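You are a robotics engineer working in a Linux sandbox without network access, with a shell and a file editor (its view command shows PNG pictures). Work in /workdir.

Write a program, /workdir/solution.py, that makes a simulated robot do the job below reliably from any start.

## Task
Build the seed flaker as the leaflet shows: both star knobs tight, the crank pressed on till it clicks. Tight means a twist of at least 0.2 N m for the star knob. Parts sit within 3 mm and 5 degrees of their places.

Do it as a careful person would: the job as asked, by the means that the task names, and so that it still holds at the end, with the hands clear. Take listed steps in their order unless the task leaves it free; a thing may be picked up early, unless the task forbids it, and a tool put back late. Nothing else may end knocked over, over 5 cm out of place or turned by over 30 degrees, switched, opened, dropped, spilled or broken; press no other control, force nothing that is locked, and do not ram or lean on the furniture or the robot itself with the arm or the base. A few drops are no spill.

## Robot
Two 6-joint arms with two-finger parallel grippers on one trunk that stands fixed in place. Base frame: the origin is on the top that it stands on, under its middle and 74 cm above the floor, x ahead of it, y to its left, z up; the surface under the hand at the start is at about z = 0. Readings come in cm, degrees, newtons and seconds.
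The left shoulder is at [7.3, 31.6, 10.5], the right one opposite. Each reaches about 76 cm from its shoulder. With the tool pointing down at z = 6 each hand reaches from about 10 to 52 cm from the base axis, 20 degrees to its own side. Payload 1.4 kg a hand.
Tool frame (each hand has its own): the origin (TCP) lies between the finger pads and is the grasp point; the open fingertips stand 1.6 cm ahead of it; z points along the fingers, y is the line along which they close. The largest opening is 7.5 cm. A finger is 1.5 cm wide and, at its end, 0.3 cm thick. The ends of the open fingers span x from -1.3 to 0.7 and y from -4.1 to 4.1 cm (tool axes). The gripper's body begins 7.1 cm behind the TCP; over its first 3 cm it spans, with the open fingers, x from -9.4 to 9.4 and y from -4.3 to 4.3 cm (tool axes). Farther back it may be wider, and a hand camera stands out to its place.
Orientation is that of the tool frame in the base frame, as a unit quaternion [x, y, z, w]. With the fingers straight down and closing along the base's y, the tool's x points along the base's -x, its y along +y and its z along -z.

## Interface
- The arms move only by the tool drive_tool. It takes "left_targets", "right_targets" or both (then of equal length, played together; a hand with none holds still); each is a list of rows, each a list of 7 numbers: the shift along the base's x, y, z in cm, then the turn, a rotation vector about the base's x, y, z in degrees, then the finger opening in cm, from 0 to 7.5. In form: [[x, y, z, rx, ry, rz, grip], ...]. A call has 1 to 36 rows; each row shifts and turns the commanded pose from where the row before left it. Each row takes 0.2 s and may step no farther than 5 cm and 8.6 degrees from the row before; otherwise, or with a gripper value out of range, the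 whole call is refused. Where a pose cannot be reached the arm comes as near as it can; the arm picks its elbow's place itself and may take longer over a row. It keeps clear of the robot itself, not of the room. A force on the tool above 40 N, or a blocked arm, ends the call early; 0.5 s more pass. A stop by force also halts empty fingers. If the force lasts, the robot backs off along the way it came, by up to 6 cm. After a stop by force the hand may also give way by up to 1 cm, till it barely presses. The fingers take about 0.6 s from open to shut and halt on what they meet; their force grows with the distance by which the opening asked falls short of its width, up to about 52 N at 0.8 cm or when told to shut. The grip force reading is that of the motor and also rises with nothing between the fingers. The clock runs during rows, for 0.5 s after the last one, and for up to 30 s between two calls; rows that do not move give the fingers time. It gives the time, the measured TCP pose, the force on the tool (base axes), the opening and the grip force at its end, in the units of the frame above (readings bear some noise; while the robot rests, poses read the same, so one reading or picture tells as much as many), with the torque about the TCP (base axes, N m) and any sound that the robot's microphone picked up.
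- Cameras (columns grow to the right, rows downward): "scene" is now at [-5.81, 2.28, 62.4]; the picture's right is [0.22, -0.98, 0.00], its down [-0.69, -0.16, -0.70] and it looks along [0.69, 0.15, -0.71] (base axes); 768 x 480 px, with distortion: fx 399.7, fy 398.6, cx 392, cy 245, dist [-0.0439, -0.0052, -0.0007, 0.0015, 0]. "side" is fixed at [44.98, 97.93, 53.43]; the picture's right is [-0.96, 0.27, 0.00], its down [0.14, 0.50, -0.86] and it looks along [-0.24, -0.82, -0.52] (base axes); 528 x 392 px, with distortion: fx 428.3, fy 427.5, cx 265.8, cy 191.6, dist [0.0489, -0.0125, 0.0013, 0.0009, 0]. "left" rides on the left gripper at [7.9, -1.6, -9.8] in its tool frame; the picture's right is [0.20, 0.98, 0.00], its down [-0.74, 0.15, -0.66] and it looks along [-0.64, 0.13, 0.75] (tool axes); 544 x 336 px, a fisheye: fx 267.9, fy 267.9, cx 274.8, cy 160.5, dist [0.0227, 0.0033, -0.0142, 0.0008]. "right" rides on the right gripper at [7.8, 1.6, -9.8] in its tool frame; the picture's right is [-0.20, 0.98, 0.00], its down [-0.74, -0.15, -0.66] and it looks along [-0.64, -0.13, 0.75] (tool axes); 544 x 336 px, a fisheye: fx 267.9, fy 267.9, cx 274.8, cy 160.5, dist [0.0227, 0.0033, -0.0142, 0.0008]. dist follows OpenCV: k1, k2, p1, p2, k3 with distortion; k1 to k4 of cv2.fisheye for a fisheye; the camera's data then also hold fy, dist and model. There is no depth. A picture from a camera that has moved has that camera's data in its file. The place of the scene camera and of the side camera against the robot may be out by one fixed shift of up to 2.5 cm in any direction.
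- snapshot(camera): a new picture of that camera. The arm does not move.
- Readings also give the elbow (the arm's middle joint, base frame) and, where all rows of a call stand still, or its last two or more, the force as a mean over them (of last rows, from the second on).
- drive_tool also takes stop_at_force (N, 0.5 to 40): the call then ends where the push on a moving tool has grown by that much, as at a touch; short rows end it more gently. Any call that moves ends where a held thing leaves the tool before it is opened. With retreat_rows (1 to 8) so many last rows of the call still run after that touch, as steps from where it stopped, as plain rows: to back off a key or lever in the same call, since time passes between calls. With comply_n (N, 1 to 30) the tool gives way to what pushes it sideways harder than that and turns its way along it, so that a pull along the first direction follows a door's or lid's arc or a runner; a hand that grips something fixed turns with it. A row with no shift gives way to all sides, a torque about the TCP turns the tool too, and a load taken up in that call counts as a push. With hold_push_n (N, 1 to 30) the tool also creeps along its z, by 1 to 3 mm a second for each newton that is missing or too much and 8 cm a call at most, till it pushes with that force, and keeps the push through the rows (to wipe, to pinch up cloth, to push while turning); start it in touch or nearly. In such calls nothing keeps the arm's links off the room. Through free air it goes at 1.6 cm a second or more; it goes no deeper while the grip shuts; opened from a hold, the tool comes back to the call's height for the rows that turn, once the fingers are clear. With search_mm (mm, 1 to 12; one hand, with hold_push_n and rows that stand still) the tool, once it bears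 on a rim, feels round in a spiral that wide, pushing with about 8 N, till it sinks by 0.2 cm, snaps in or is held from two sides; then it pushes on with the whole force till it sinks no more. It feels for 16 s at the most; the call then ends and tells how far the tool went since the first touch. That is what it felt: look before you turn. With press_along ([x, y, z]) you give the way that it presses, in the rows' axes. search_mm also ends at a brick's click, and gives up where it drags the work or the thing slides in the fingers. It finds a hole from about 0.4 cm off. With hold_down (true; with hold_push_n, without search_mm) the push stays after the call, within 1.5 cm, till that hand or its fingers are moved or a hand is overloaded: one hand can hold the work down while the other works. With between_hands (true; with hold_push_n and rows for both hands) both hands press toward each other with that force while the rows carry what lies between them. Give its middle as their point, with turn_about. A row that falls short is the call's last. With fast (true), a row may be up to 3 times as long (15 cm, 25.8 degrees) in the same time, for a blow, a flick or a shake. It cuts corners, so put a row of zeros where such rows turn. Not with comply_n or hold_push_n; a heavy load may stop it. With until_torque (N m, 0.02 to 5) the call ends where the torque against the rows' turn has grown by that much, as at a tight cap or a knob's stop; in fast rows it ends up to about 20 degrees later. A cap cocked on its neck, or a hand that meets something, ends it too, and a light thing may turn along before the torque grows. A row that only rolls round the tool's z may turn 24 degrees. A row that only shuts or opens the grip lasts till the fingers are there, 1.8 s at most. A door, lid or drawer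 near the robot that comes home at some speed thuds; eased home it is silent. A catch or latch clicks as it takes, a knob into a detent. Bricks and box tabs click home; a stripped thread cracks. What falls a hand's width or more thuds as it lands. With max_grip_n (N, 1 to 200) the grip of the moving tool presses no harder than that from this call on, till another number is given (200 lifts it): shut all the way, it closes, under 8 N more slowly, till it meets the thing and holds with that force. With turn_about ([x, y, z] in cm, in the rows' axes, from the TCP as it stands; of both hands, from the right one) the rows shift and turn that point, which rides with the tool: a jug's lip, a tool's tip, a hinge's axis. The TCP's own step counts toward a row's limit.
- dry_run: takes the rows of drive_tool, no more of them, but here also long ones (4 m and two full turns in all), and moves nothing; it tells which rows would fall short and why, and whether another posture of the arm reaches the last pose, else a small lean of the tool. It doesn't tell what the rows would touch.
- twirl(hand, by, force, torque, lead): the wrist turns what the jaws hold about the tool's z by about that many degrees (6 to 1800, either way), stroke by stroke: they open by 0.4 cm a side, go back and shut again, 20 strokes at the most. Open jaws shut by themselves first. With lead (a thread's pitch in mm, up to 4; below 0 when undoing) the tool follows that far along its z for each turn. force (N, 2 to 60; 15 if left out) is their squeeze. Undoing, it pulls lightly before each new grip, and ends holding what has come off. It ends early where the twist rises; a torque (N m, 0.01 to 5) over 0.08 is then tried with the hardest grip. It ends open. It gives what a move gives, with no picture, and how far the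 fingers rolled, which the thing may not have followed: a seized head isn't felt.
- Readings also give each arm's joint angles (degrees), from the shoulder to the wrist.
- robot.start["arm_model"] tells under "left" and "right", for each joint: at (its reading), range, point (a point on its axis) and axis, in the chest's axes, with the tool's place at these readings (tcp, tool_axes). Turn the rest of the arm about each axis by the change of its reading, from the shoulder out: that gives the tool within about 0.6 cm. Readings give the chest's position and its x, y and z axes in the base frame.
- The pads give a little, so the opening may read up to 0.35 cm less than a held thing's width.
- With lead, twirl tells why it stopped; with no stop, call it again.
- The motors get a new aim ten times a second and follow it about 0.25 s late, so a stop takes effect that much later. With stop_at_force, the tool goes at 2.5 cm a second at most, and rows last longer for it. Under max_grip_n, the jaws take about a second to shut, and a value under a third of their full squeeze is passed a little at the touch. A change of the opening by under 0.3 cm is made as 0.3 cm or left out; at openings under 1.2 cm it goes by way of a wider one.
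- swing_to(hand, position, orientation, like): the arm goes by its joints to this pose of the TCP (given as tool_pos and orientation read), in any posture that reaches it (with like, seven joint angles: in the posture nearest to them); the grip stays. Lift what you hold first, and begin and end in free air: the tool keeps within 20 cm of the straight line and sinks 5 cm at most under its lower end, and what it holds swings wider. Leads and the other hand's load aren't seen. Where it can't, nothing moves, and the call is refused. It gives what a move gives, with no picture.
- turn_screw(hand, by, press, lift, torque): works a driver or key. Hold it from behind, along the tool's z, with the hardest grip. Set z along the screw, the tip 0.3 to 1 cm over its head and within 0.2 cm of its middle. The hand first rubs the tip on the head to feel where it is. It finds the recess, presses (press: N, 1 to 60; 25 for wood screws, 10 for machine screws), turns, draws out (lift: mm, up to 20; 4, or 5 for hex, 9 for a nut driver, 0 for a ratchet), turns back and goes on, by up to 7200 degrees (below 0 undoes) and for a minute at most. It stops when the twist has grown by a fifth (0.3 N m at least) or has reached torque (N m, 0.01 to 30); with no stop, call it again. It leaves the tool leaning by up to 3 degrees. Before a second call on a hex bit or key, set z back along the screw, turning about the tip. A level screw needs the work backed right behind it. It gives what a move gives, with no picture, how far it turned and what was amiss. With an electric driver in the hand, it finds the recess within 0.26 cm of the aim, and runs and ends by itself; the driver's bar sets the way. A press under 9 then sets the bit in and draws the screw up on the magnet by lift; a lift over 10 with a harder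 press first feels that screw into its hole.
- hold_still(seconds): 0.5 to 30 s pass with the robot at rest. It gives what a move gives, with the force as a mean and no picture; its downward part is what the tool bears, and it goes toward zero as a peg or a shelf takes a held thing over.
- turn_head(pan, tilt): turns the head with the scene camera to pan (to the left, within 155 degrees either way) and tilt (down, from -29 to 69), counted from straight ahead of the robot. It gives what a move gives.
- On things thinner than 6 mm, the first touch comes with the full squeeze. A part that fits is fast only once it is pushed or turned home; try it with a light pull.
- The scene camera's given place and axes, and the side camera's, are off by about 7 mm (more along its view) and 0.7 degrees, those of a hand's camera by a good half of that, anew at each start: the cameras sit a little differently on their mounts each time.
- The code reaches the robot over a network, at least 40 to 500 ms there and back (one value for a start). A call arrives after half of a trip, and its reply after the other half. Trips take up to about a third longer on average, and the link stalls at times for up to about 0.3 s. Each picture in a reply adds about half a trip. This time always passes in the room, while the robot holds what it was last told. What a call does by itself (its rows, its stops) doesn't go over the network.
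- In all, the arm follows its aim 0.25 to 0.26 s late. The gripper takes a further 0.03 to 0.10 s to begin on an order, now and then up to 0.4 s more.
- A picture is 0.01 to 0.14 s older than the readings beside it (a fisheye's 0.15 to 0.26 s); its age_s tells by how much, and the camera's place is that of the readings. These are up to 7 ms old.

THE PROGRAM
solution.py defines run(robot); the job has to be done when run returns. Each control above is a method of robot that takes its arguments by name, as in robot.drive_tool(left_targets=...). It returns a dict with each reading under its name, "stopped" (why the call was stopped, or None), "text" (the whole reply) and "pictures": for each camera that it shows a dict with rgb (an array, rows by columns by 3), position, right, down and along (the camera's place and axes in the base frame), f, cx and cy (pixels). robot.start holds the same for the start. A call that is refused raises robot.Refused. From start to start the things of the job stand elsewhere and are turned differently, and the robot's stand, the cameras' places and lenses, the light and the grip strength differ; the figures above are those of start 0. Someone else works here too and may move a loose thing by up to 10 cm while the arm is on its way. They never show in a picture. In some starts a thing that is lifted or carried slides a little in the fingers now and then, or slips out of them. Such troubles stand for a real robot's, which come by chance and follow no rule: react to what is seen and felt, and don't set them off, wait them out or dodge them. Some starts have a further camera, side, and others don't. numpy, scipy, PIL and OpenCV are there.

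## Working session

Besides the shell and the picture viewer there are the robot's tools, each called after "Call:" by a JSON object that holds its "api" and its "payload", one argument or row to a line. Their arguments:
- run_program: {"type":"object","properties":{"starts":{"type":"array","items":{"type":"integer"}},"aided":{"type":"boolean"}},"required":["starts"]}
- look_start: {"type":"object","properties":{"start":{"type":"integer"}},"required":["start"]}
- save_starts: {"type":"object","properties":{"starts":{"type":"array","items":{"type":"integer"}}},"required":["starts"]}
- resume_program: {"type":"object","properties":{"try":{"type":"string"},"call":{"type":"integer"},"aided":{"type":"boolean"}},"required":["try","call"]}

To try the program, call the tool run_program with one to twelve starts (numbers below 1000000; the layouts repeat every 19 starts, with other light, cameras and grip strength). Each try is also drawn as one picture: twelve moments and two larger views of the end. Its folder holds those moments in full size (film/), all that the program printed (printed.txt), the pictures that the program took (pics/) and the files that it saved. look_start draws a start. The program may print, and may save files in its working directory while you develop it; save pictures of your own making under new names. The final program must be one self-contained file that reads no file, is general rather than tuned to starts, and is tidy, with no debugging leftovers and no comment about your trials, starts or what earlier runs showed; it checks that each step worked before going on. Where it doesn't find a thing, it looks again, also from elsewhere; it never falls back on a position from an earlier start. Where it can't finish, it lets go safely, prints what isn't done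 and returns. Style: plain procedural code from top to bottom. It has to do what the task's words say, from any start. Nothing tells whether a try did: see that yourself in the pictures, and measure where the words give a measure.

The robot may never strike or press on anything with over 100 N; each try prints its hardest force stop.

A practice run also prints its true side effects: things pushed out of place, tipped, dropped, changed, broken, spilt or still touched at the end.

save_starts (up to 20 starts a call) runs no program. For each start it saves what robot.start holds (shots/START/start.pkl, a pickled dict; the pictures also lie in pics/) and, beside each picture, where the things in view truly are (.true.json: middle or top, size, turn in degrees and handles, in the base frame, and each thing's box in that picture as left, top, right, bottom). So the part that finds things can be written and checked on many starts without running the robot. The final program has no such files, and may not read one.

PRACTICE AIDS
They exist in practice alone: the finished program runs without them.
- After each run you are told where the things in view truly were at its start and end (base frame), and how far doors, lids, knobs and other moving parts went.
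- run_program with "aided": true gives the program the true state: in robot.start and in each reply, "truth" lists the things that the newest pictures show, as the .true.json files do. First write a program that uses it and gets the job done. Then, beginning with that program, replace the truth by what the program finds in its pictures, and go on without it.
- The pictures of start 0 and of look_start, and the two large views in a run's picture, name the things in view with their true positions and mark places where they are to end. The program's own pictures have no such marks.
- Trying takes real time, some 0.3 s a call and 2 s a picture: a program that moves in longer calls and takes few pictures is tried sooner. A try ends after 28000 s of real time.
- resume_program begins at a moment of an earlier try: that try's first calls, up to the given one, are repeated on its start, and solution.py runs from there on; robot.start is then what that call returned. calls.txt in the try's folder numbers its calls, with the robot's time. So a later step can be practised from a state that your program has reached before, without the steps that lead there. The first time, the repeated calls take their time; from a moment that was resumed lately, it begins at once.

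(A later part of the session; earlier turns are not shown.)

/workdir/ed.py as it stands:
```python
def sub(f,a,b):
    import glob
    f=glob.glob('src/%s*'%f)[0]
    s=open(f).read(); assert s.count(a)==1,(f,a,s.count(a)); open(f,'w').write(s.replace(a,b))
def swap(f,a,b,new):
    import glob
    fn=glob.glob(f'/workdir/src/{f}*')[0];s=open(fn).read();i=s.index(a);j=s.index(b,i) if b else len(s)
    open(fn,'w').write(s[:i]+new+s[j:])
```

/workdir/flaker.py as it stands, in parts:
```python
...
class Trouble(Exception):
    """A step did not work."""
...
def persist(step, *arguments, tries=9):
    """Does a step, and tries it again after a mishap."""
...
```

View /workdir/v/show.jpg

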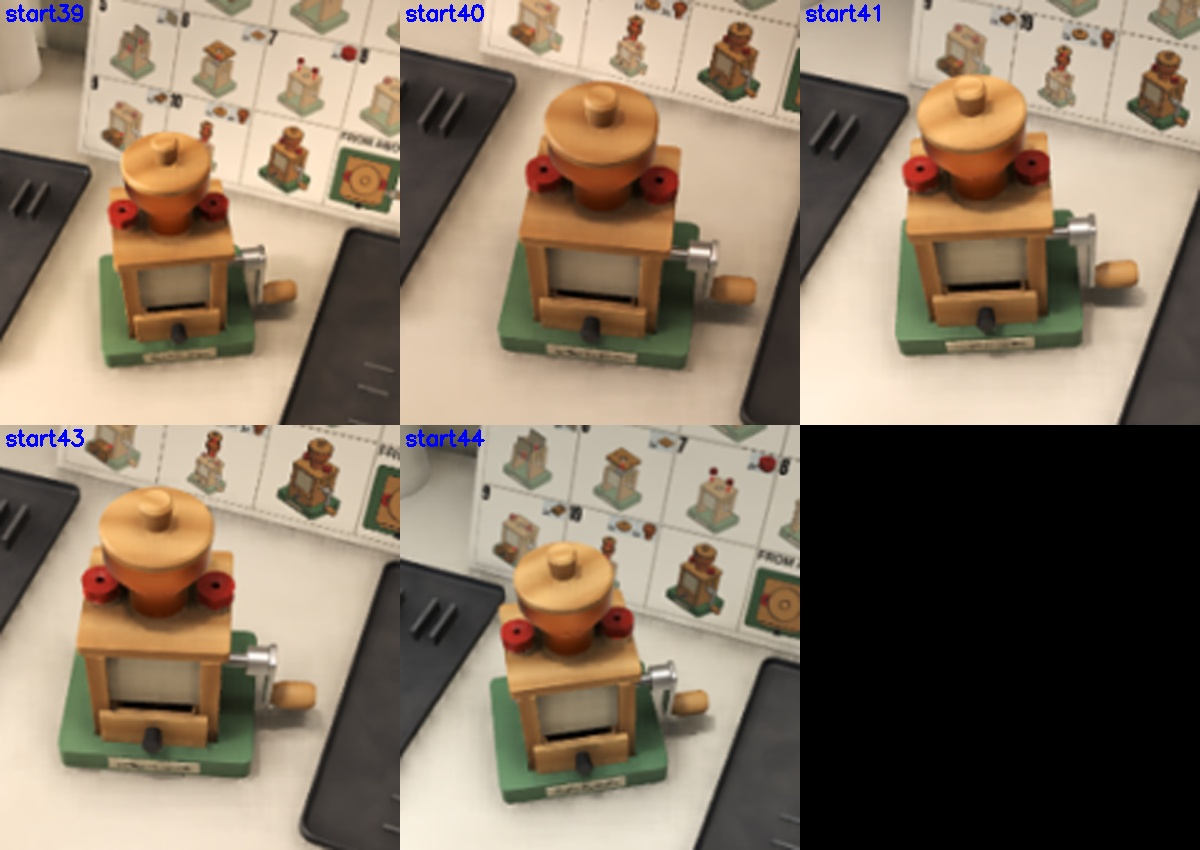

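```bash
cd /workdir && python3 - <<'E'
from ed import sub
sub('86','''            if min(twists[-2:]) > aim:
''','''            if min(twists[-2:]) > aim:
                print(f"The {name} is tight at {min(twists[-2:]):.2f} N m.")
''')
sub('87','''        raise Trouble(f"the {name} doesn't click")
''','''        raise Trouble(f"the {name} doesn't click")
    print(f"The {name} has clicked on.")
''')
sub('90','''                raise Trouble(trouble) from None
''','''                raise Trouble(trouble) from None
            print(f"Trying again, as {trouble}.")
''')
sub('90','''            persist(install, name)
''','''            persist(install, name)
        print("The seed flaker is built.")
''')
E
./full; free -m | head -2
```

```text
               total        used        free      shared  buff/cache   available
Mem:            3984         392        2852          13         998        3592
```

Call:
{"api": "run_program", "payload": {
  "starts": [45,46,47,48,49,50,51,52,53,61]
}}

```text
start 45: the program ran to its end; ended at 1787 s after 734 calls; force stops 0; side effects: none; picture: runs/044_start45/film.png
truly, at the start (base frame, cm): flaker foot middle [39.8, 24.5, 1.3], turned -174.0 degrees; flaker side middle [43.9, 51.3, 7.0], turned -90.0 degrees; guard panel middle [41.4, 61.1, 3.4], turned -90.0 degrees; bearing block middle [32.4, 49.8, 1.9], turned -90.0 degrees; bearing block middle [26.4, 49.8, 1.9], turned -90.0 degrees; flaker side middle [43.9, 44.8, 7.0], turned 90.0 degrees; guard panel middle [46.9, 61.1, 3.4], turned -90.0 degrees; bearing block middle [32.4, 44.0, 1.9], turned -90.0 degrees; bearing block middle [26.4, 44.0, 1.9], turned -90.0 degrees; long roller middle [26.5, 0.6, 2.0], turned 0.0 degrees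; short roller middle [33.2, 2.0, 2.0], turned 0.0 degrees; flaker top middle [29.9, 60.3, 1.9], turned -90.0 degrees; seed hopper middle [49.4, -15.9, 3.9], turned -173.0 degrees; hopper lid middle [34.8, -17.0, 2.1], turned -90.0 degrees; flake drawer middle [44.4, -6.0, 2.2], turned -90.0 degrees; star knob middle [26.0, -12.5, 1.2], turned -90.0 degrees
truly, at the end (base frame, cm): flaker foot middle [33.7, 23.6, 1.3], turned -62.0 degrees; flaker side middle [31.8, 27.1, 7.6], turned -62.0 degrees; guard panel middle [37.1, 25.4, 9.4], turned 119.0 degrees; bearing block middle [30.3, 26.3, 11.0], turned -62.0 degrees; bearing block middle [34.1, 19.3, 11.0], turned -62.0 degrees; flaker side middle [35.6, 20.1, 7.6], turned 118.0 degrees; guard panel middle [30.2, 21.7, 9.4], turned 118.0 degrees; bearing block middle [37.1, 20.9, 10.9], turned -61.0 degrees; bearing block middle [33.2, 27.9, 10.9], turned -62.0 degrees; long roller middle [32.9, 21.6, 9.0], turned -151.0 degrees; short roller middle [35.1, 24.4, 9.0], turned -151.0 degrees; flaker top middle [33.7, 23.6, 13.0], turned -61.0 degrees; seed hopper middle [33.8, 23.6, 16.2], turned -113.0 degrees; hopper lid middle [33.9, 23.7, 20.7], turned -33.0 degrees; flake drawer middle [32.7, 23.1, 4.4], turned -61.0 degrees; star knob middle [31.8, 27.0, 14.3], turned -39.0 degrees
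Trying again, as the block 1 isn't where it was.
The knob 1 is tight at 0.34 N m.
The knob 2 is tight at 0.34 N m.
The crank has clicked on.
The seed flaker is built.
734 calls, wall 2344 cpu 176

start 46: the program ran to its end; ended at 2443 s after 1104 calls; force stops 0; side effects: none; picture: runs/044_start46/film.png
truly, at the start (base frame, cm): flaker foot middle [35.3, 23.1, 1.3], turned -108.0 degrees; flaker side middle [38.7, 49.2, 7.0], turned -87.0 degrees; guard panel middle [35.7, 58.8, 3.4], turned -87.0 degrees; bearing block middle [27.3, 47.1, 1.9], turned -87.0 degrees; bearing block middle [21.3, 46.7, 1.9], turned -87.0 degrees; flaker side middle [39.1, 42.7, 7.0], turned 93.0 degrees; guard panel middle [41.2, 59.1, 3.4], turned -87.0 degrees; bearing block middle [27.6, 41.3, 1.9], turned -87.0 degrees; bearing block middle [21.7, 41.0, 1.9], turned -87.0 degrees; long roller middle [21.5, 0.6, 2.0], turned 0.0 degrees; short roller middle [28.2, 2.0, 2.0], turned 0.0 degrees; flaker top middle [24.3, 57.4, 1.9], turned -87.0 degrees; seed hopper middle [45.0, -18.6, 4.0], turned -95.0 degrees; hopper lid middle [29.8, -17.0, 2.1], turned -90.0 degrees; flake drawer middle [39.4, -6.0, 2.2], turned -90.0 degrees; star knob middle [21.0, -12.5, 1.2], turned -90.0 degrees
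truly, at the end (base frame, cm): flaker foot middle [33.9, 23.1, 1.3], turned -69.0 degrees; flaker side middle [32.5, 26.8, 7.6], turned -69.0 degrees; guard panel middle [37.6, 24.5, 9.4], turned 111.0 degrees; bearing block middle [31.0, 26.2, 10.9], turned -69.0 degrees; bearing block middle [33.8, 18.8, 10.9], turned -69.0 degrees; flaker side middle [35.3, 19.4, 7.6], turned 111.0 degrees; guard panel middle [30.3, 21.7, 9.4], turned 111.0 degrees; bearing block middle [34.0, 27.4, 10.9], turned -69.0 degrees; bearing block middle [36.9, 20.0, 10.9], turned -69.0 degrees; long roller middle [32.9, 21.2, 9.0], turned -159.0 degrees; short roller middle [35.5, 23.7, 9.0], turned 21.0 degrees; flaker top middle [33.9, 23.1, 13.0], turned -69.0 degrees; seed hopper middle [33.9, 23.0, 16.2], turned -19.0 degrees; hopper lid middle [33.8, 23.0, 20.7], turned -39.0 degrees; flake drawer middle [32.9, 22.7, 4.4], turned -69.0 degrees; star knob middle [32.5, 26.8, 14.3], turned -49.0 degrees
The knob 1 is tight at 0.35 N m.
Trying again, as the knob 2 doesn't go in.
Trying again, as the knob 2 doesn't go in.
The knob 2 is tight at 0.32 N m.
The crank has clicked on.
Trying again, as the hopper isn't where it was.
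The seed flaker is built.
1104 calls, wall 3136 cpu 221

start 47: the program ran to its end; ended at 2353 s after 821 calls; force stops 0; side effects: none; picture: runs/044_start47/film.png
truly, at the start (base frame, cm): flaker foot middle [39.4, 22.0, 1.3], turned 95.0 degrees; flaker side middle [43.5, 45.8, 7.0], turned -86.0 degrees; guard panel middle [40.4, 55.3, 3.4], turned -86.0 degrees; bearing block middle [32.1, 43.6, 1.9], turned -86.0 degrees; bearing block middle [26.1, 43.2, 1.9], turned -86.0 degrees; flaker side middle [43.9, 40.1, 7.0], turned 94.0 degrees; guard panel middle [45.9, 55.7, 3.4], turned -86.0 degrees; bearing block middle [32.5, 37.8, 1.9], turned -86.0 degrees; bearing block middle [26.5, 37.4, 1.9], turned -86.0 degrees; long roller middle [26.5, -4.4, 2.0], turned 0.0 degrees; short roller middle [33.2, -3.0, 2.0], turned 0.0 degrees; flaker top middle [29.0, 53.9, 1.9], turned -86.0 degrees; seed hopper middle [47.6, -21.2, 3.9], turned -14.0 degrees; hopper lid middle [34.8, -22.0, 2.1], turned -90.0 degrees; flake drawer middle [44.4, -11.0, 2.2], turned -90.0 degrees; star knob middle [35.4, -13.5, 1.2], turned 68.0 degrees
truly, at the end (base frame, cm): flaker foot middle [31.2, 17.8, 1.3], turned -72.0 degrees; flaker side middle [30.0, 21.7, 7.6], turned -72.0 degrees; guard panel middle [35.0, 18.9, 9.4], turned 107.0 degrees; bearing block middle [28.5, 21.2, 10.9], turned -72.0 degrees; bearing block middle [30.9, 13.5, 10.9], turned -72.0 degrees; flaker side middle [32.5, 14.0, 7.6], turned 108.0 degrees; guard panel middle [27.6, 16.6, 9.4], turned 108.0 degrees; bearing block middle [31.6, 22.2, 10.9], turned -72.0 degrees; bearing block middle [34.1, 14.5, 10.9], turned -73.0 degrees; long roller middle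 [30.1, 16.1, 9.0], turned -162.0 degrees; short roller middle [32.8, 18.2, 9.0], turned 17.0 degrees; flaker top middle [31.3, 17.9, 13.0], turned -74.0 degrees; seed hopper middle [31.3, 17.8, 16.2], turned 65.0 degrees; hopper lid middle [31.4, 17.9, 20.7], turned -73.0 degrees; flake drawer middle [30.2, 17.6, 4.4], turned -73.0 degrees; star knob middle [32.5, 14.0, 14.3], turned 116.0 degrees
Trying again, as the block 4 isn't where it was.
The knob 1 is tight at 0.35 N m.
The knob 2 is tight at 0.40 N m.
The crank has clicked on.
Trying again, as the fingers didn't close well on the hopper.
The seed flaker is built.
821 calls, wall 3007 cpu 268

start 48: the program ran to its end; ended at 2435 s after 906 calls; force stops 0; side effects: none; picture: runs/044_start48/film.png
truly, at the start (base frame, cm): flaker foot middle [40.7, 18.1, 1.3], turned 106.0 degrees; flaker side middle [42.9, 44.7, 7.0], turned -82.0 degrees; guard panel middle [39.2, 54.0, 3.4], turned -82.0 degrees; bearing block middle [31.7, 41.7, 1.9], turned -82.0 degrees; bearing block middle [25.8, 40.9, 1.9], turned -82.0 degrees; flaker side middle [43.8, 38.3, 7.0], turned 98.0 degrees; guard panel middle [44.6, 54.8, 3.4], turned -82.0 degrees; bearing block middle [32.5, 36.0, 1.9], turned -82.0 degrees; bearing block middle [26.6, 35.2, 1.9], turned -82.0 degrees; long roller middle [26.5, -4.4, 2.0], turned 0.0 degrees; short roller middle [33.2, -3.0, 2.0], turned 0.0 degrees; flaker top middle [27.9, 51.8, 1.9], turned -82.0 degrees; seed hopper middle [49.0, -23.5, 3.9], turned 21.0 degrees; hopper lid middle [34.8, -22.0, 2.1], turned -90.0 degrees; flake drawer middle [44.4, -11.0, 2.2], turned -90.0 degrees; star knob middle [26.0, -17.5, 1.2], turned -90.0 degrees
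truly, at the end (base frame, cm): flaker foot middle [29.5, 17.0, 1.3], turned -76.0 degrees; flaker side middle [28.5, 20.9, 7.6], turned -76.0 degrees; guard panel middle [33.2, 18.0, 9.4], turned 105.0 degrees; bearing block middle [26.9, 20.5, 10.9], turned -76.0 degrees; bearing block middle [32.1, 13.6, 10.9], turned -77.0 degrees; flaker side middle [30.5, 13.2, 7.6], turned 104.0 degrees; guard panel middle [25.7, 16.1, 9.4], turned 105.0 degrees; bearing block middle [30.1, 21.3, 10.9], turned -76.0 degrees; bearing block middle [28.9, 12.7, 10.9], turned -76.0 degrees; long roller middle [28.3, 15.3, 9.0], turned -166.0 degrees; short roller middle [31.1, 17.5, 9.0], turned 15.0 degrees; flaker top middle [29.5, 17.1, 13.0], turned -74.0 degrees; seed hopper middle [29.6, 17.1, 16.2], turned 128.0 degrees; hopper lid middle [29.6, 17.1, 20.7], turned -76.0 degrees; flake drawer middle [28.4, 16.9, 4.4], turned -76.0 degrees; star knob middle [30.5, 13.2, 14.3], turned 37.0 degrees
Trying again, as the block 1 isn't where it was.
The knob 1 is tight at 0.36 N m.
The knob 2 is tight at 0.35 N m.
The crank has clicked on.
Trying again, as the hopper doesn't go in.
The seed flaker is built.
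906 calls, wall 2995 cpu 235

start 49: the program ran to its end; ended at 1989 s after 793 calls; force stops 0; side effects: none; picture: runs/044_start49/film.png
truly, at the start (base frame, cm): flaker foot middle [36.0, 21.5, 1.3], turned -97.0 degrees; flaker side middle [43.1, 43.9, 7.0], turned -91.0 degrees; guard panel middle [40.7, 53.6, 3.4], turned -91.0 degrees; bearing block middle [31.6, 42.5, 1.9], turned -91.0 degrees; bearing block middle [25.6, 42.5, 1.9], turned -91.0 degrees; flaker side middle [42.9, 37.4, 7.0], turned 89.0 degrees; guard panel middle [46.2, 53.6, 3.4], turned -91.0 degrees; bearing block middle [31.5, 36.7, 1.9], turned -91.0 degrees; bearing block middle [25.5, 36.7, 1.9], turned -91.0 degrees; long roller middle [26.5, -4.4, 2.0], turned 0.0 degrees; short roller middle [33.2, -3.0, 2.0], turned 0.0 degrees; flaker top middle [29.2, 53.0, 1.9], turned -91.0 degrees; seed hopper middle [48.3, -26.5, 4.0], turned 11.0 degrees; hopper lid middle [34.8, -22.0, 2.1], turned -90.0 degrees; flake drawer middle [44.4, -11.0, 2.2], turned -90.0 degrees; star knob middle [26.0, -17.5, 1.2], turned -90.0 degrees
truly, at the end (base frame, cm): flaker foot middle [30.1, 16.8, 1.3], turned -79.0 degrees; flaker side middle [29.3, 20.7, 7.6], turned -79.0 degrees; guard panel middle [33.9, 17.5, 9.4], turned 101.0 degrees; bearing block middle [27.7, 20.3, 11.0], turned -79.0 degrees; bearing block middle [29.2, 12.5, 10.9], turned -79.0 degrees; flaker side middle [30.8, 12.8, 7.6], turned 101.0 degrees; guard panel middle [26.2, 16.1, 9.4], turned 101.0 degrees; bearing block middle [30.9, 21.0, 10.9], turned -79.0 degrees; bearing block middle [32.4, 13.2, 10.9], turned -79.0 degrees; long roller middle [28.7, 15.1, 9.0], turned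 -169.0 degrees; short roller middle [31.6, 17.1, 9.0], turned 11.0 degrees; flaker top middle [30.1, 16.7, 13.0], turned -79.0 degrees; seed hopper middle [30.1, 16.6, 16.2], turned 136.0 degrees; hopper lid middle [30.0, 16.6, 20.7], turned -79.0 degrees; flake drawer middle [28.9, 16.6, 4.4], turned -79.0 degrees; star knob middle [30.8, 12.8, 14.3], turned 35.0 degrees
Trying again, as an arm was stopped while lifting the block 4: stopped in row 5 (left hand): the held thing left the tool; the commanded pose is now the measured one.
The knob 1 is tight at 0.34 N m.
The knob 2 is tight at 0.33 N m.
The crank has clicked on.
The seed flaker is built.
793 calls, wall 2599 cpu 261

start 50: the program ran to its end; ended at 1849 s after 755 calls; force stops 0; side effects: none; picture: runs/044_start50/film.png
truly, at the start (base frame, cm): flaker foot middle [40.6, 19.2, 1.3], turned -86.0 degrees; flaker side middle [43.9, 43.4, 7.0], turned -92.0 degrees; guard panel middle [41.6, 53.2, 3.4], turned -92.0 degrees; bearing block middle [32.3, 42.2, 1.9], turned -92.0 degrees; bearing block middle [26.3, 42.4, 1.9], turned -92.0 degrees; flaker side middle [43.6, 36.9, 7.0], turned 88.0 degrees; guard panel middle [47.1, 53.1, 3.4], turned -92.0 degrees; bearing block middle [32.2, 36.4, 1.9], turned -92.0 degrees; bearing block middle [26.2, 36.6, 1.9], turned -92.0 degrees; long roller middle [26.5, -4.4, 2.0], turned 0.0 degrees; short roller middle [33.2, -3.0, 2.0], turned 0.0 degrees; flaker top middle [30.1, 52.8, 1.9], turned -92.0 degrees; seed hopper middle [46.0, -22.5, 3.9], turned -90.0 degrees; hopper lid middle [34.8, -22.0, 2.1], turned -90.0 degrees; flake drawer middle [43.2, -10.7, 2.2], turned -90.0 degrees; star knob middle [26.0, -17.5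, 1.2], turned -90.0 degrees
truly, at the end (base frame, cm): flaker foot middle [29.7, 17.4, 1.3], turned -74.0 degrees; flaker side middle [28.5, 21.2, 7.6], turned -74.0 degrees; guard panel middle [33.4, 18.5, 9.4], turned 107.0 degrees; bearing block middle [27.0, 20.7, 10.9], turned -74.0 degrees; bearing block middle [29.3, 13.1, 10.9], turned -74.0 degrees; flaker side middle [30.8, 13.6, 7.6], turned 106.0 degrees; guard panel middle [26.0, 16.4, 9.4], turned 107.0 degrees; bearing block middle [30.1, 21.7, 10.9], turned -73.0 degrees; bearing block middle [32.4, 14.0, 10.9], turned -73.0 degrees; long roller middle [28.5, 15.6, 9.0], turned -163.0 degrees; short roller middle [31.3, 17.9, 9.0], turned -163.0 degrees; flaker top middle [29.7, 17.3, 13.0], turned -73.0 degrees; seed hopper middle [29.8, 17.4, 16.2], turned 48.0 degrees; hopper lid middle [29.8, 17.4, 20.7], turned -74.0 degrees; flake drawer middle [28.6, 17.1, 4.4], turned -73.0 degrees; star knob middle [28.5, 21.2, 14.3], turned 40.0 degrees
The knob 1 is tight at 0.34 N m.
The knob 2 is tight at 0.33 N m.
The crank has clicked on.
The seed flaker is built.
755 calls, wall 2362 cpu 168

start 51: the program ran to its end; ended at 1725 s after 467 calls; force stops 0; side effects: none; picture: runs/044_start51/film.png
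truly, at the start (base frame, cm): flaker foot middle [37.9, 22.4, 1.3], turned 179.0 degrees; flaker side middle [44.5, 45.5, 7.0], turned -90.0 degrees; guard panel middle [42.0, 55.2, 3.4], turned -90.0 degrees; bearing block middle [33.0, 44.0, 1.9], turned -90.0 degrees; bearing block middle [27.0, 44.0, 1.9], turned -90.0 degrees; flaker side middle [44.5, 39.8, 7.0], turned 90.0 degrees; guard panel middle [47.5, 55.2, 3.4], turned -90.0 degrees; bearing block middle [33.0, 38.2, 1.9], turned -90.0 degrees; bearing block middle [27.0, 38.2, 1.9], turned -90.0 degrees; long roller middle [26.5, -4.4, 2.0], turned 0.0 degrees; short roller middle [33.2, -3.0, 2.0], turned 0.0 degrees; flaker top middle [30.5, 54.5, 1.9], turned -90.0 degrees; seed hopper middle [44.5, -25.7, 3.9], turned -171.0 degrees; hopper lid middle [34.8, -22.0, 2.1], turned -90.0 degrees; flake drawer middle [44.4, -11.0, 2.2], turned -90.0 degrees; star knob middle [35.3, -12.8, 1.2], turned -71.0 degrees
truly, at the end (base frame, cm): flaker foot middle [31.0, 17.7, 1.3], turned -78.0 degrees; flaker side middle [30.2, 21.6, 7.6], turned -78.0 degrees; guard panel middle [34.8, 18.4, 9.4], turned 102.0 degrees; bearing block middle [31.8, 21.9, 10.9], turned -78.0 degrees; bearing block middle [30.3, 13.4, 10.9], turned -78.0 degrees; flaker side middle [31.9, 13.8, 7.6], turned 102.0 degrees; guard panel middle [48.5, 46.4, 3.4], turned -96.0 degrees; bearing block middle [33.5, 14.1, 10.9], turned -78.0 degrees; bearing block middle [28.6, 21.2, 10.9], turned -78.0 degrees; long roller middle [29.8, 16.0, 9.0], turned 12.0 degrees; short roller middle [32.6, 18.1, 9.0], turned 13.0 degrees; flaker top middle [31.6, 47.5, 1.9], turned -96.0 degrees; seed hopper middle [44.5, -25.7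, 3.9], turned -171.0 degrees; hopper lid middle [34.8, -22.0, 2.1], turned -90.0 degrees; flake drawer middle [44.4, -11.0, 2.2], turned -90.0 degrees; star knob middle [35.3, -12.8, 1.2], turned -71.0 degrees
Trying again, as the side 2 isn't where it was.
Trying again, as the block 2 isn't where it was.
Trying again, as the block 3 isn't where it was.
Trying again, as the panel 1 isn't where it was.
Trying again, as the panel 2 isn't where it was.
Trying again, as the panel 2 lies where no hand can take it.
Trying again, as the panel 2 lies where no hand can take it.
Trying again, as the panel 2 lies where no hand can take it.
Trying again, as the panel 2 lies where no hand can take it.
Trying again, as the panel 2 lies where no hand can take it.
Trying again, as the panel 2 lies where no hand can take it.
Trying again, as the panel 2 lies where no hand can take it.
Gave up: the panel 2 lies where no hand can take it. Not fitted: panel 2, top, knob 1, knob 2, crank, drawer, hopper, lid.
467 calls, wall 2214 cpu 700

start 52: the simulator could not run this start; take another

start 53: the program ran to its end; ended at 2782 s after 1245 calls; force stops 0; side effects: none; picture: runs/044_start53/film.png
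truly, at the start (base frame, cm): flaker foot middle [35.7, 24.9, 1.3], turned 128.0 degrees; flaker side middle [39.1, 50.3, 7.0], turned -90.0 degrees; guard panel middle [36.6, 60.0, 3.4], turned -90.0 degrees; bearing block middle [27.6, 48.8, 1.9], turned -90.0 degrees; bearing block middle [21.6, 48.8, 1.9], turned -90.0 degrees; flaker side middle [39.0, 43.8, 7.0], turned 90.0 degrees; guard panel middle [42.1, 60.0, 3.4], turned -90.0 degrees; bearing block middle [27.6, 43.0, 1.9], turned -90.0 degrees; bearing block middle [21.6, 43.0, 1.9], turned -90.0 degrees; long roller middle [21.5, 0.6, 2.0], turned 0.0 degrees; short roller middle [28.2, 2.0, 2.0], turned 0.0 degrees; flaker top middle [25.1, 59.3, 1.9], turned -90.0 degrees; seed hopper middle [42.0, -20.1, 3.9], turned -79.0 degrees; hopper lid middle [29.8, -17.0, 2.1], turned -90.0 degrees; flake drawer middle [39.4, -6.0, 2.2], turned -90.0 degrees; star knob middle [21.0, -12.5, 1.2], turned -90.0 degrees
truly, at the end (base frame, cm): flaker foot middle [30.4, 23.1, 1.3], turned -55.0 degrees; flaker side middle [28.2, 26.4, 7.6], turned -55.0 degrees; guard panel middle [33.6, 25.4, 9.4], turned 125.0 degrees; bearing block middle [26.8, 25.4, 10.9], turned -55.0 degrees; bearing block middle [31.4, 18.9, 10.9], turned -55.0 degrees; flaker side middle [32.8, 19.9, 7.6], turned 125.0 degrees; guard panel middle [27.3, 20.9, 9.4], turned 126.0 degrees; bearing block middle [29.5, 27.3, 10.9], turned -55.0 degrees; bearing block middle [34.2, 20.8, 10.9], turned -55.0 degrees; long roller middle [30.0, 21.0, 9.0], turned -145.0 degrees; short roller middle [31.8, 24.1, 9.0], turned 36.0 degrees; flaker top middle [30.4, 23.2, 13.0], turned 124.0 degrees; seed hopper middle [30.5, 23.2, 16.2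], turned -68.0 degrees; hopper lid middle [30.6, 23.1, 20.7], turned -58.0 degrees; flake drawer middle [29.5, 22.5, 4.4], turned -55.0 degrees; star knob middle [28.2, 26.4, 14.3], turned -41.0 degrees
The knob 1 is tight at 0.36 N m.
The knob 2 is tight at 0.43 N m.
Trying again, as the crank doesn't go in.
Trying again, as the crank doesn't go in.
The crank has clicked on.
Trying again, as the hopper doesn't go in.
Trying again, as the hopper doesn't go in.
The seed flaker is built.
1245 calls, wall 3726 cpu 235

start 61: the simulator could not run this start; take another
```

View /workdir/runs/044_start51/film.png

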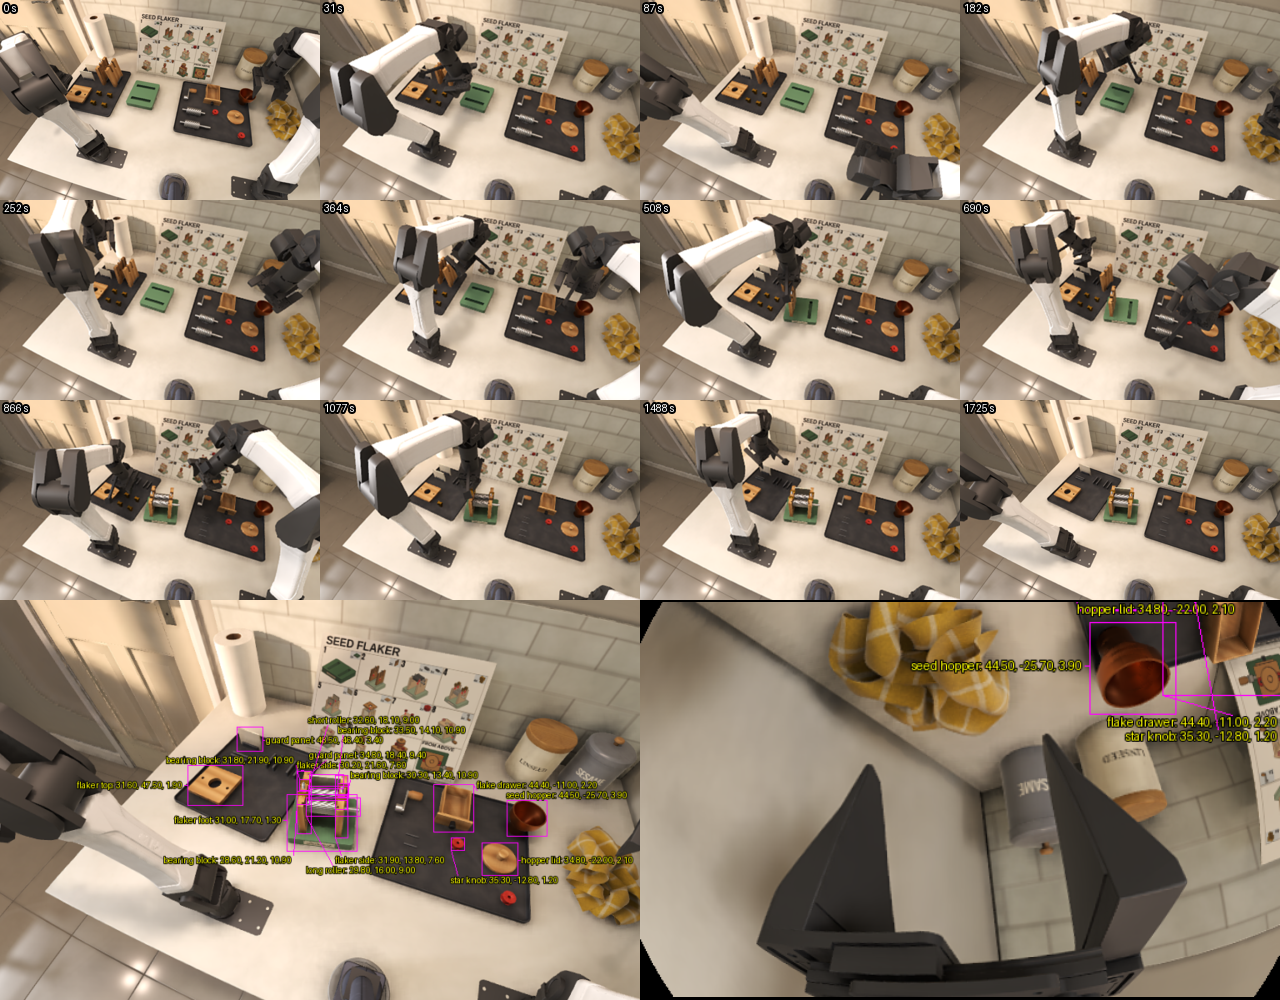

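```bash
cd /workdir; ./tr 044 | cut -c1-700; grep "CHECK\|TROUBLE" runs/044_start51/log.txt | head -8; W=150 ./lg 044_start51 62 112 | grep -v " arrived\| saw " | cut -c1-150 | head -60
```

```text
== 45: [side 2 40 calls to 113] 166 the block 1 isn't where it was; [block 1 37 calls to 201] 
== 46: 570 the knob 2 doesn't go in; 652 the knob 2 doesn't go in; [knob 2 379 calls to 815] [drawer  110 calls to 962] 964 the hopper isn't where it was; [hopper  115 calls to 1077] 
== 47: [survey  57 calls to 57] 249 the block 4 isn't where it was; 755 the fingers didn't close well on the hopper; [hopper  61 calls to 795] 
== 48: 160 the block 1 isn't where it was; [block 1 38 calls to 195] [block 4 61 calls to 300] [knob 1 153 calls to 525] 861 the hopper doesn't go in; [hopper  145 calls to 878] 
== 49: 209  lifting the block 4: stopped in row 5 (left hand): the held thing left the tool; the commande; [block 4 67 calls to 271] [crank  59 calls to 669] [hopper  58 calls to 763] 
== 50: [crank  63 calls to 651] 
== 51: [survey  91 calls to 91] 128 the side 2 isn't where it was; [side 2 57 calls to 183] 250 the block 2 isn't where it was; 285 the block 3 isn't where it was; 345 the panel 1 isn't where it was; [panel 1 38 calls to 380] 383 the panel 2 isn't where it was; 393 the panel 2 lies where no hand can take it; 405 the panel 2 lies where no hand can take it; 415 the panel 2 lies where no hand can take it; 425 the panel 2 lies where no hand can take it; 435 the panel 2 lies where no hand can take it; 445 the panel 2 lies where no hand can take it; 455 the panel 2 lies where no hand can take it; 465 the panel 2 lies where no hand can take it; [True  87 calls to 467] 
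== 53: 702 the crank doesn't go in; 835 the crank doesn't go in; [crank  310 calls to 886] [drawer  56 calls to 942] 1082 the hopper doesn't go in; 1185 the hopper doesn't go in; [hopper  276 calls to 1218] 
91 CHECK survey
106 CHECK slide_foot
126 CHECK side 1
128 TROUBLE the side 2 isn't where it was
128 CHECK t128
183 CHECK side 2
205 CHECK short roller
227 CHECK long roller

62 r15} t=331 ([37.94, -14.6, 18.88], [0.3, -0.6, 0.2], 7.5) 
63 pic right |side 2 q0.32 c0.50 s20 a34 BAD |side 2 wide q0.41 c0.50 s16 a31 BAD
63 votes {('side 2', 0): np.float64(0.0), ('side 2', 180): 0}
64 l5} t=333 ([38.48, 45.48, 21.38], [0.2, 0.1, 1.6], 7.5) 
65 pic left |side 1 q0.80 c0.98 s15 a54 |top q0.98 c0.77 s3 a15 |panel 1 q0.80 c0.79 s0 a13 
66 l15} t=337 ([24.96, 58.1, 20.3], [0.3, -0.3, 1.2], 7.5) 
67 pic left |side 1 q0.77 c0.97 s3 a31 |foot q0.93 c0.86 s0 a15 |panel 1 q0.90 c0.57 s0 a13 |panel 2 q0.87 c0.44 s0 a6 |panel 2 q0.64 c0.93 s2 a9 |pan
67 look for panel 2 [44.46 59.96 0. ] 2 0.8054873545065095 [46.46 55.04 0.39 -0.04 -0.03 91.55]
68 l22} t=344 ([47.49, 45.16, 18.55], [3.0, 1.0, 1.8], 7.5) 
69 pic left |side 1 q0.85 c0.75 s9 a68 |top q0.95 c0.21 s4 a39 |panel 1 q0.78 c0.64 s4 a13 
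70 l5} t=346 ([47.42, 45.27, 18.45], [3.3, 0.9, 2.8], 7.5) 
71 pic left |side 1 q0.49 c0.86 s23 a69 BAD |side 1 wide q0.85 c0.89 s0 a71 |top q0.91 c0.21 s32 a40 |panel 1 q0.64 c0.65 s4 a13 |panel 1 wide q0.87 c
71 look for panel 2 [46.23 54.78 0. ] 2 2.9961514192520586 [46.39 55.09 0.41 -0.11 0.05 89.48] |panel 2 q0.87 c0.82 s0 a14 |panel 2 q0.64 c0.94 s2 a9 
71 look for panel 2 [46.23 54.78 0. ] 2 3.3184466390479956 [46.4 55.05 0.48 -0.49 0.16 89.51] |panel 2 q0.82 c0.82 s0 a13 |panel 2 q0.67 c0.82 s3 a10 
71 look for panel 2 [46.23 54.78 0. ] 33 2.896437458970405 [ 46.34 55.01 6.76 -127.35 -126.41 -3.15] |panel 2 q0.86 c0.82 s0 a14 |panel 2 q0.63 c0.84 
71 look for panel 2 [46.23 54.78 0. ] 2 3.0369105007989163 [46.4 55.11 0.41 -0.1 0.03 89.49]
72 l20} t=364 ([42.72, 30.73, 12.46], [0.5, 0.8, 1.0], 7.5) 
73 pic left |side 1 q0.43 c0.98 s0 a56 BAD |side 1 wide q0.52 c0.98 s2 a63 BAD
73 votes {('side 1', 0): 0, ('side 1', 180): 0}
74 l26} t=370 ([35.33, 57.27, 12.87], [-0.4, 0.1, 1.5], 7.5) 
75 pic left |side 1 q0.83 c0.93 s0 a41 
75 votes {('side 1', 0): 0, ('side 1', 180): np.float64(-0.8810251448147348)}
76 l26} t=377 ([44.45, 37.44, 12.31], [0.5, 0.2, 1.0], 7.5) 
77 pic left |side 1 q0.50 c0.90 s0 a62 BAD |side 1 wide q0.49 c0.90 s0 a60 BAD
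77 votes {('side 1', 0): 0, ('side 1', 180): np.float64(-0.8810251448147348)}
78 l28} t=384 ([39.95, 56.52, 14.62], [-3.2, -2.2, -2.8], 7.5) 
79 pic left |side 1 q0.88 c0.98 s0 a52 
79 votes {('side 1', 0): 0, ('side 1', 180): np.float64(-1.8708366237881884)}
80 r21} t=390 ([43.57, -27.77, 13.3], [1.1, 1.2, 1.6], 7.5) 
81 pic right |side 2 q0.36 c0.37 s23 a42 BAD |side 2 wide q0.39 c0.43 s13 a45 BAD
81 votes {('side 2', 0): 0, ('side 2', 180): 0}
82 r31} t=397 ([41.5, -3.2, 12.55], [-0.9, -3.3, -0.9], 7.5) 
83 pic right |side 2 q0.29 c0.45 s3 a38 BAD |side 2 wide q0.32 c0.45 s2 a37 BAD
83 votes {('side 2', 0): 0, ('side 2', 180): 0}
84 r34} t=405 ([44.85, -23.77, 13.04], [0.4, -0.5, 2.1], 7.5) 
85 pic right |side 2 q0.44 c0.39 s11 a51 BAD |side 2 wide q0.44 c0.48 s8 a37 BAD
85 votes {('side 2', 0): 0, ('side 2', 180): 0}
86 r24} t=411 ([46.94, -8.58, 15.55], [-2.6, -2.0, -1.4], 7.5) 
87 pic right |side 2 q0.30 c0.43 s17 a40 BAD |side 2 wide q0.31 c0.41 s12 a41 BAD
87 votes {('side 2', 0): 0, ('side 2', 180): 0}
88 r20} t=417 ([27.63, -10.07, 9.78], [2.9, 1.4, 1.0], 7.5) 
89 pic right |short roller q0.74 c0.98 s0 a28 |long roller q0.72 c0.98 s1 a33 
89 votes {('long roller', 0): np.float64(1.0), ('long roller', 180): np.float64(-0.9014034293125371), ('short roller', 0): 0, ('short roller', 180): n
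90 l27} t=423 ([24.98, 12.65, 13.6], [1.0, -0.8, 1.1], 7.5) 
91 pic left |short roller q0.89 c0.67 s0 a31 |long roller q0.90 c0.93 s0 a17 
91 votes {('long roller', 0): np.float64(1.0), ('long roller', 180): np.float64(-1.9014034293125373), ('short roller', 0): np.float64(-1.0), ('short r
91 CHECK survey
91 TIME wall 634 robot 312 cpu 212
92 l22} t=429 ([37.78, 23.08, 5.28], [-0.3, -0.6, 1.5], 7.5) 
93 pic left |foot q0.87 c0.86 s4 a40 
93 over foot [-0.07 0.02 -0.07 0.26 0.05 -0. ]
94 l8} t=431 ([37.8, 23.05, 2.92], [0.3, 0.5, 1.3], 7.5) 
95 l1} t=433 ([37.71, 23.05, 2.89], [1.4, -0.6, 2.8], 6.5) 
95 at foot [-0.05 0.05 -0.1 -0.06 0.13 -0.02] 6.5
96 l6} t=435 ([31.78, 20.21, 2.95], [13.0, 0.5, -10.1], 6.5) 
97 l8} t=437 ([31.85, 20.1, 3.01], [-3.4, 0.1, -13.3], 6.52) 
98 l7} t=439 ([31.56, 19.8, 3.03], [-1.8, 2.4, -4.4], 6.53) 
99 l7} t=441 ([31.65, 19.54, 3.05], [-0.8, -1.5, -13.9], 6.53) 
100 l7} t=443 ([31.59, 19.35, 3.07], [2.0, -3.6, -4.8], 6.54) 
```

```bash
cd /workdir; ls; wc -l src/*; W=200 ./lg 044_start51 100 130
```

```text
__pycache__
ba.py
ba1.pkl
ba_f.py
ba_p.py
ba_q.py
ba_r.py
build.py
cal.py
crop.py
dbg.py
dev.py
dims_lin.pkl
dims_sq.pkl
drift.py
e1.py
e2.py
e3.py
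e4.py
ed.py
ends.py
ent.py
exp.py
final
fing.pkl
fing.py
flaker.py
frozen
full
geo.py
harness.py
kin.py
knobviews.pkl
leaf.py
lg
lint.py
mk
models.py
mont.py
old
pics
plan_test.py
ren.py
runs
shots
show.py
solution.py
src
start0
t1.py
t10.py
t11.py
t12.py
t13.py
t14.py
t15.py
t16.py
t17.py
t18.py
t19.py
t2.py
t20.py
t21.py
t22.py
t3.py
t4.py
t5.py
t6.py
t6b.py
t6c.py
t6d.py
t7.py
t8.py
t9.py
tr
v
vis.py
why.py
   102 src/10_geometry.py
   309 src/20_shapes.py
   232 src/30_state.py
   546 src/40_vision.py
   265 src/50_motion.py
   195 src/60_looking.py
   236 src/70_places.py
   394 src/80_handling.py
    60 src/85_foot.py
    83 src/86_knob.py
    59 src/87_crank.py
    77 src/90_job.py
  2558 total

100 l7} t=443 ([31.59, 19.35, 3.07], [2.0, -3.6, -4.8], 6.54) 
101 l3} t=444 ([30.94, 17.81, 3.18], [-5.0, 13.1, -10.0], 6.52) 
101 slid [-0.94 -0.88 0.29 -1.66 0.6 -0.1 ]
102 l2} t=446 ([30.97, 18.07, 3.17], [2.6, -1.0, -10.1], 6.5) 
103 l2} t=446 ([31.02, 18.15, 3.14], [2.4, -3.5, -6.9], 6.5) 
104 l1} t=448 ([31.06, 18.05, 3.77], [-0.2, -1.7, -1.9], 7.5) 
105 l5} t=449 ([30.85, 18.16, 6.8], [0.4, 0.2, -1.4], 7.5) 
106 pic left |foot q0.88 c0.74 s3 a41 
106 saw {'foot': True}
106 CHECK slide_foot
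106 TIME wall 663 robot 340 cpu 212
107 l26} t=456 ([44.11, 44.94, 16.11], [1.4, -0.5, 1.6], 5.1) 
107 arrived 0.3
108 pic left |side 1 q0.81 c0.98 s3 a52 
108 saw {'side 1': True}
108 over side 1 [ 0.09 -0.07 -0.32 0.18 -0.11 -0.63]
109 l12} t=459 ([44.29, 44.91, 10.57], [1.6, 1.2, 1.2], 3.6) 
110 l1} t=460 ([44.3, 44.89, 10.49], [3.5, 0.5, 0.9], 1.34) 
110 at side 1 [-0.03 -0.04 -0.14 0.22 0.18 0.13] 1.34
111 l5} t=462 ([44.19, 44.79, 13.69], [-3.5, -1.1, -3.0], 1.34) 
112 l24} t=467 ([29.91, 21.88, 14.4], [-0.6, -1.7, -0.5], 1.34) 
112 arrived 0.3
113 pic left |side 1 q0.81 c0.95 s3 a45 |foot q0.88 c0.72 s1 a16 
113 saw {'side 1': True, 'foot': True}
114 r17} t=473 ([29.95, 7.93, 12.09], [-1.3, -0.3, -0.9], 7.5) 
114 arrived 0.4
115 pic right |foot q0.86 c0.58 s12 a29 |side 1 q0.91 c0.91 s3 a47 
115 saw {'foot': True, 'side 1': True}
116 r26} t=481 ([16.59, 5.49, 10.31], [0.9, 0.0, 1.9], 7.5) 
116 arrived 0.2
117 l9} t=483 ([30.07, 21.94, 12.83], [-0.7, -0.4, 1.0], 1.34) 
118 pic left |foot q0.96 c0.77 s0 a15 |side 1 q0.77 c0.97 s1 a47 
118 saw {'foot': True, 'side 1': True}
119 pic right |foot q0.79 c0.86 s1 a33 |side 1 q0.85 c0.98 s2 a38 
119 saw {'foot': True, 'side 1': True}
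119 line side 1 0.19 [1.36 0.23 0. ] [1.4 0.7 0.96] [1. 1. 1. 1. 1. 1.]
120 l9} t=486 ([29.99, 22.05, 12.9], [-0.7, -0.2, 0.6], 1.34) 
120 line side 1 0.29 [ 0.23 -0.28 0. ] [0.28 0.03 0.29] [ True True True True True True]
121 l6} t=488 ([30.27, 21.98, 11.73], [-0.8, -1.0, 0.1], 1.34) 
121 entered side 1 0.96 [-0.42 -0.55 0. ]
122 l7} t=490 ([29.98, 21.97, 11.14], [2.1, -0.3, 4.7], 1.34) 
122 home side 1 0.12 [1.06 0.09 0. ]
123 l1} t=491 ([30.11, 21.95, 10.98], [1.6, -0.3, 2.3], 2.44) 
124 l5} t=493 ([29.93, 22.0, 14.1], [-3.4, 0.5, -2.7], 2.44) 
125 pic left |foot q0.91 c0.77 s1 a17 |side 1 q0.74 c0.97 s2 a55 
125 saw {'foot': True, 'side 1': True}
126 pic right |foot q0.82 c0.79 s1 a32 |side 1 q0.90 c0.93 s4 a45 
126 saw {'foot': True, 'side 1': True}
126 seated side 1 [Y, Y] [-0.01 0.02 0.06 -0.22 0.18 -0.16] [-0.01 0.02 0.06 -0.22 0.18 -0.16]
126 CHECK side 1
126 TIME wall 726 robot 397 cpu 216
127 r31} t=502 ([42.57, -17.85, 14.67], [-0.1, -0.1, 1.5], 4.9) 
127 arrived 0.2
128 pic right |side 2 q0.35 c0.74 s10 a19 BAD |side 2 wide q0.40 c0.68 s12 a14 BAD
128 saw {'side 2': False}
128 TROUBLE the side 2 isn't where it was
128 CHECK t128
129 l7} t=505 ([29.77, 21.96, 17.15], [-3.3, -0.2, -2.3], 2.44) 
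130 r14} t=508 ([28.73, -36.71, 19.69], [1.6, -0.1, 1.2], 4.9) 
130 arrived 0.3
```

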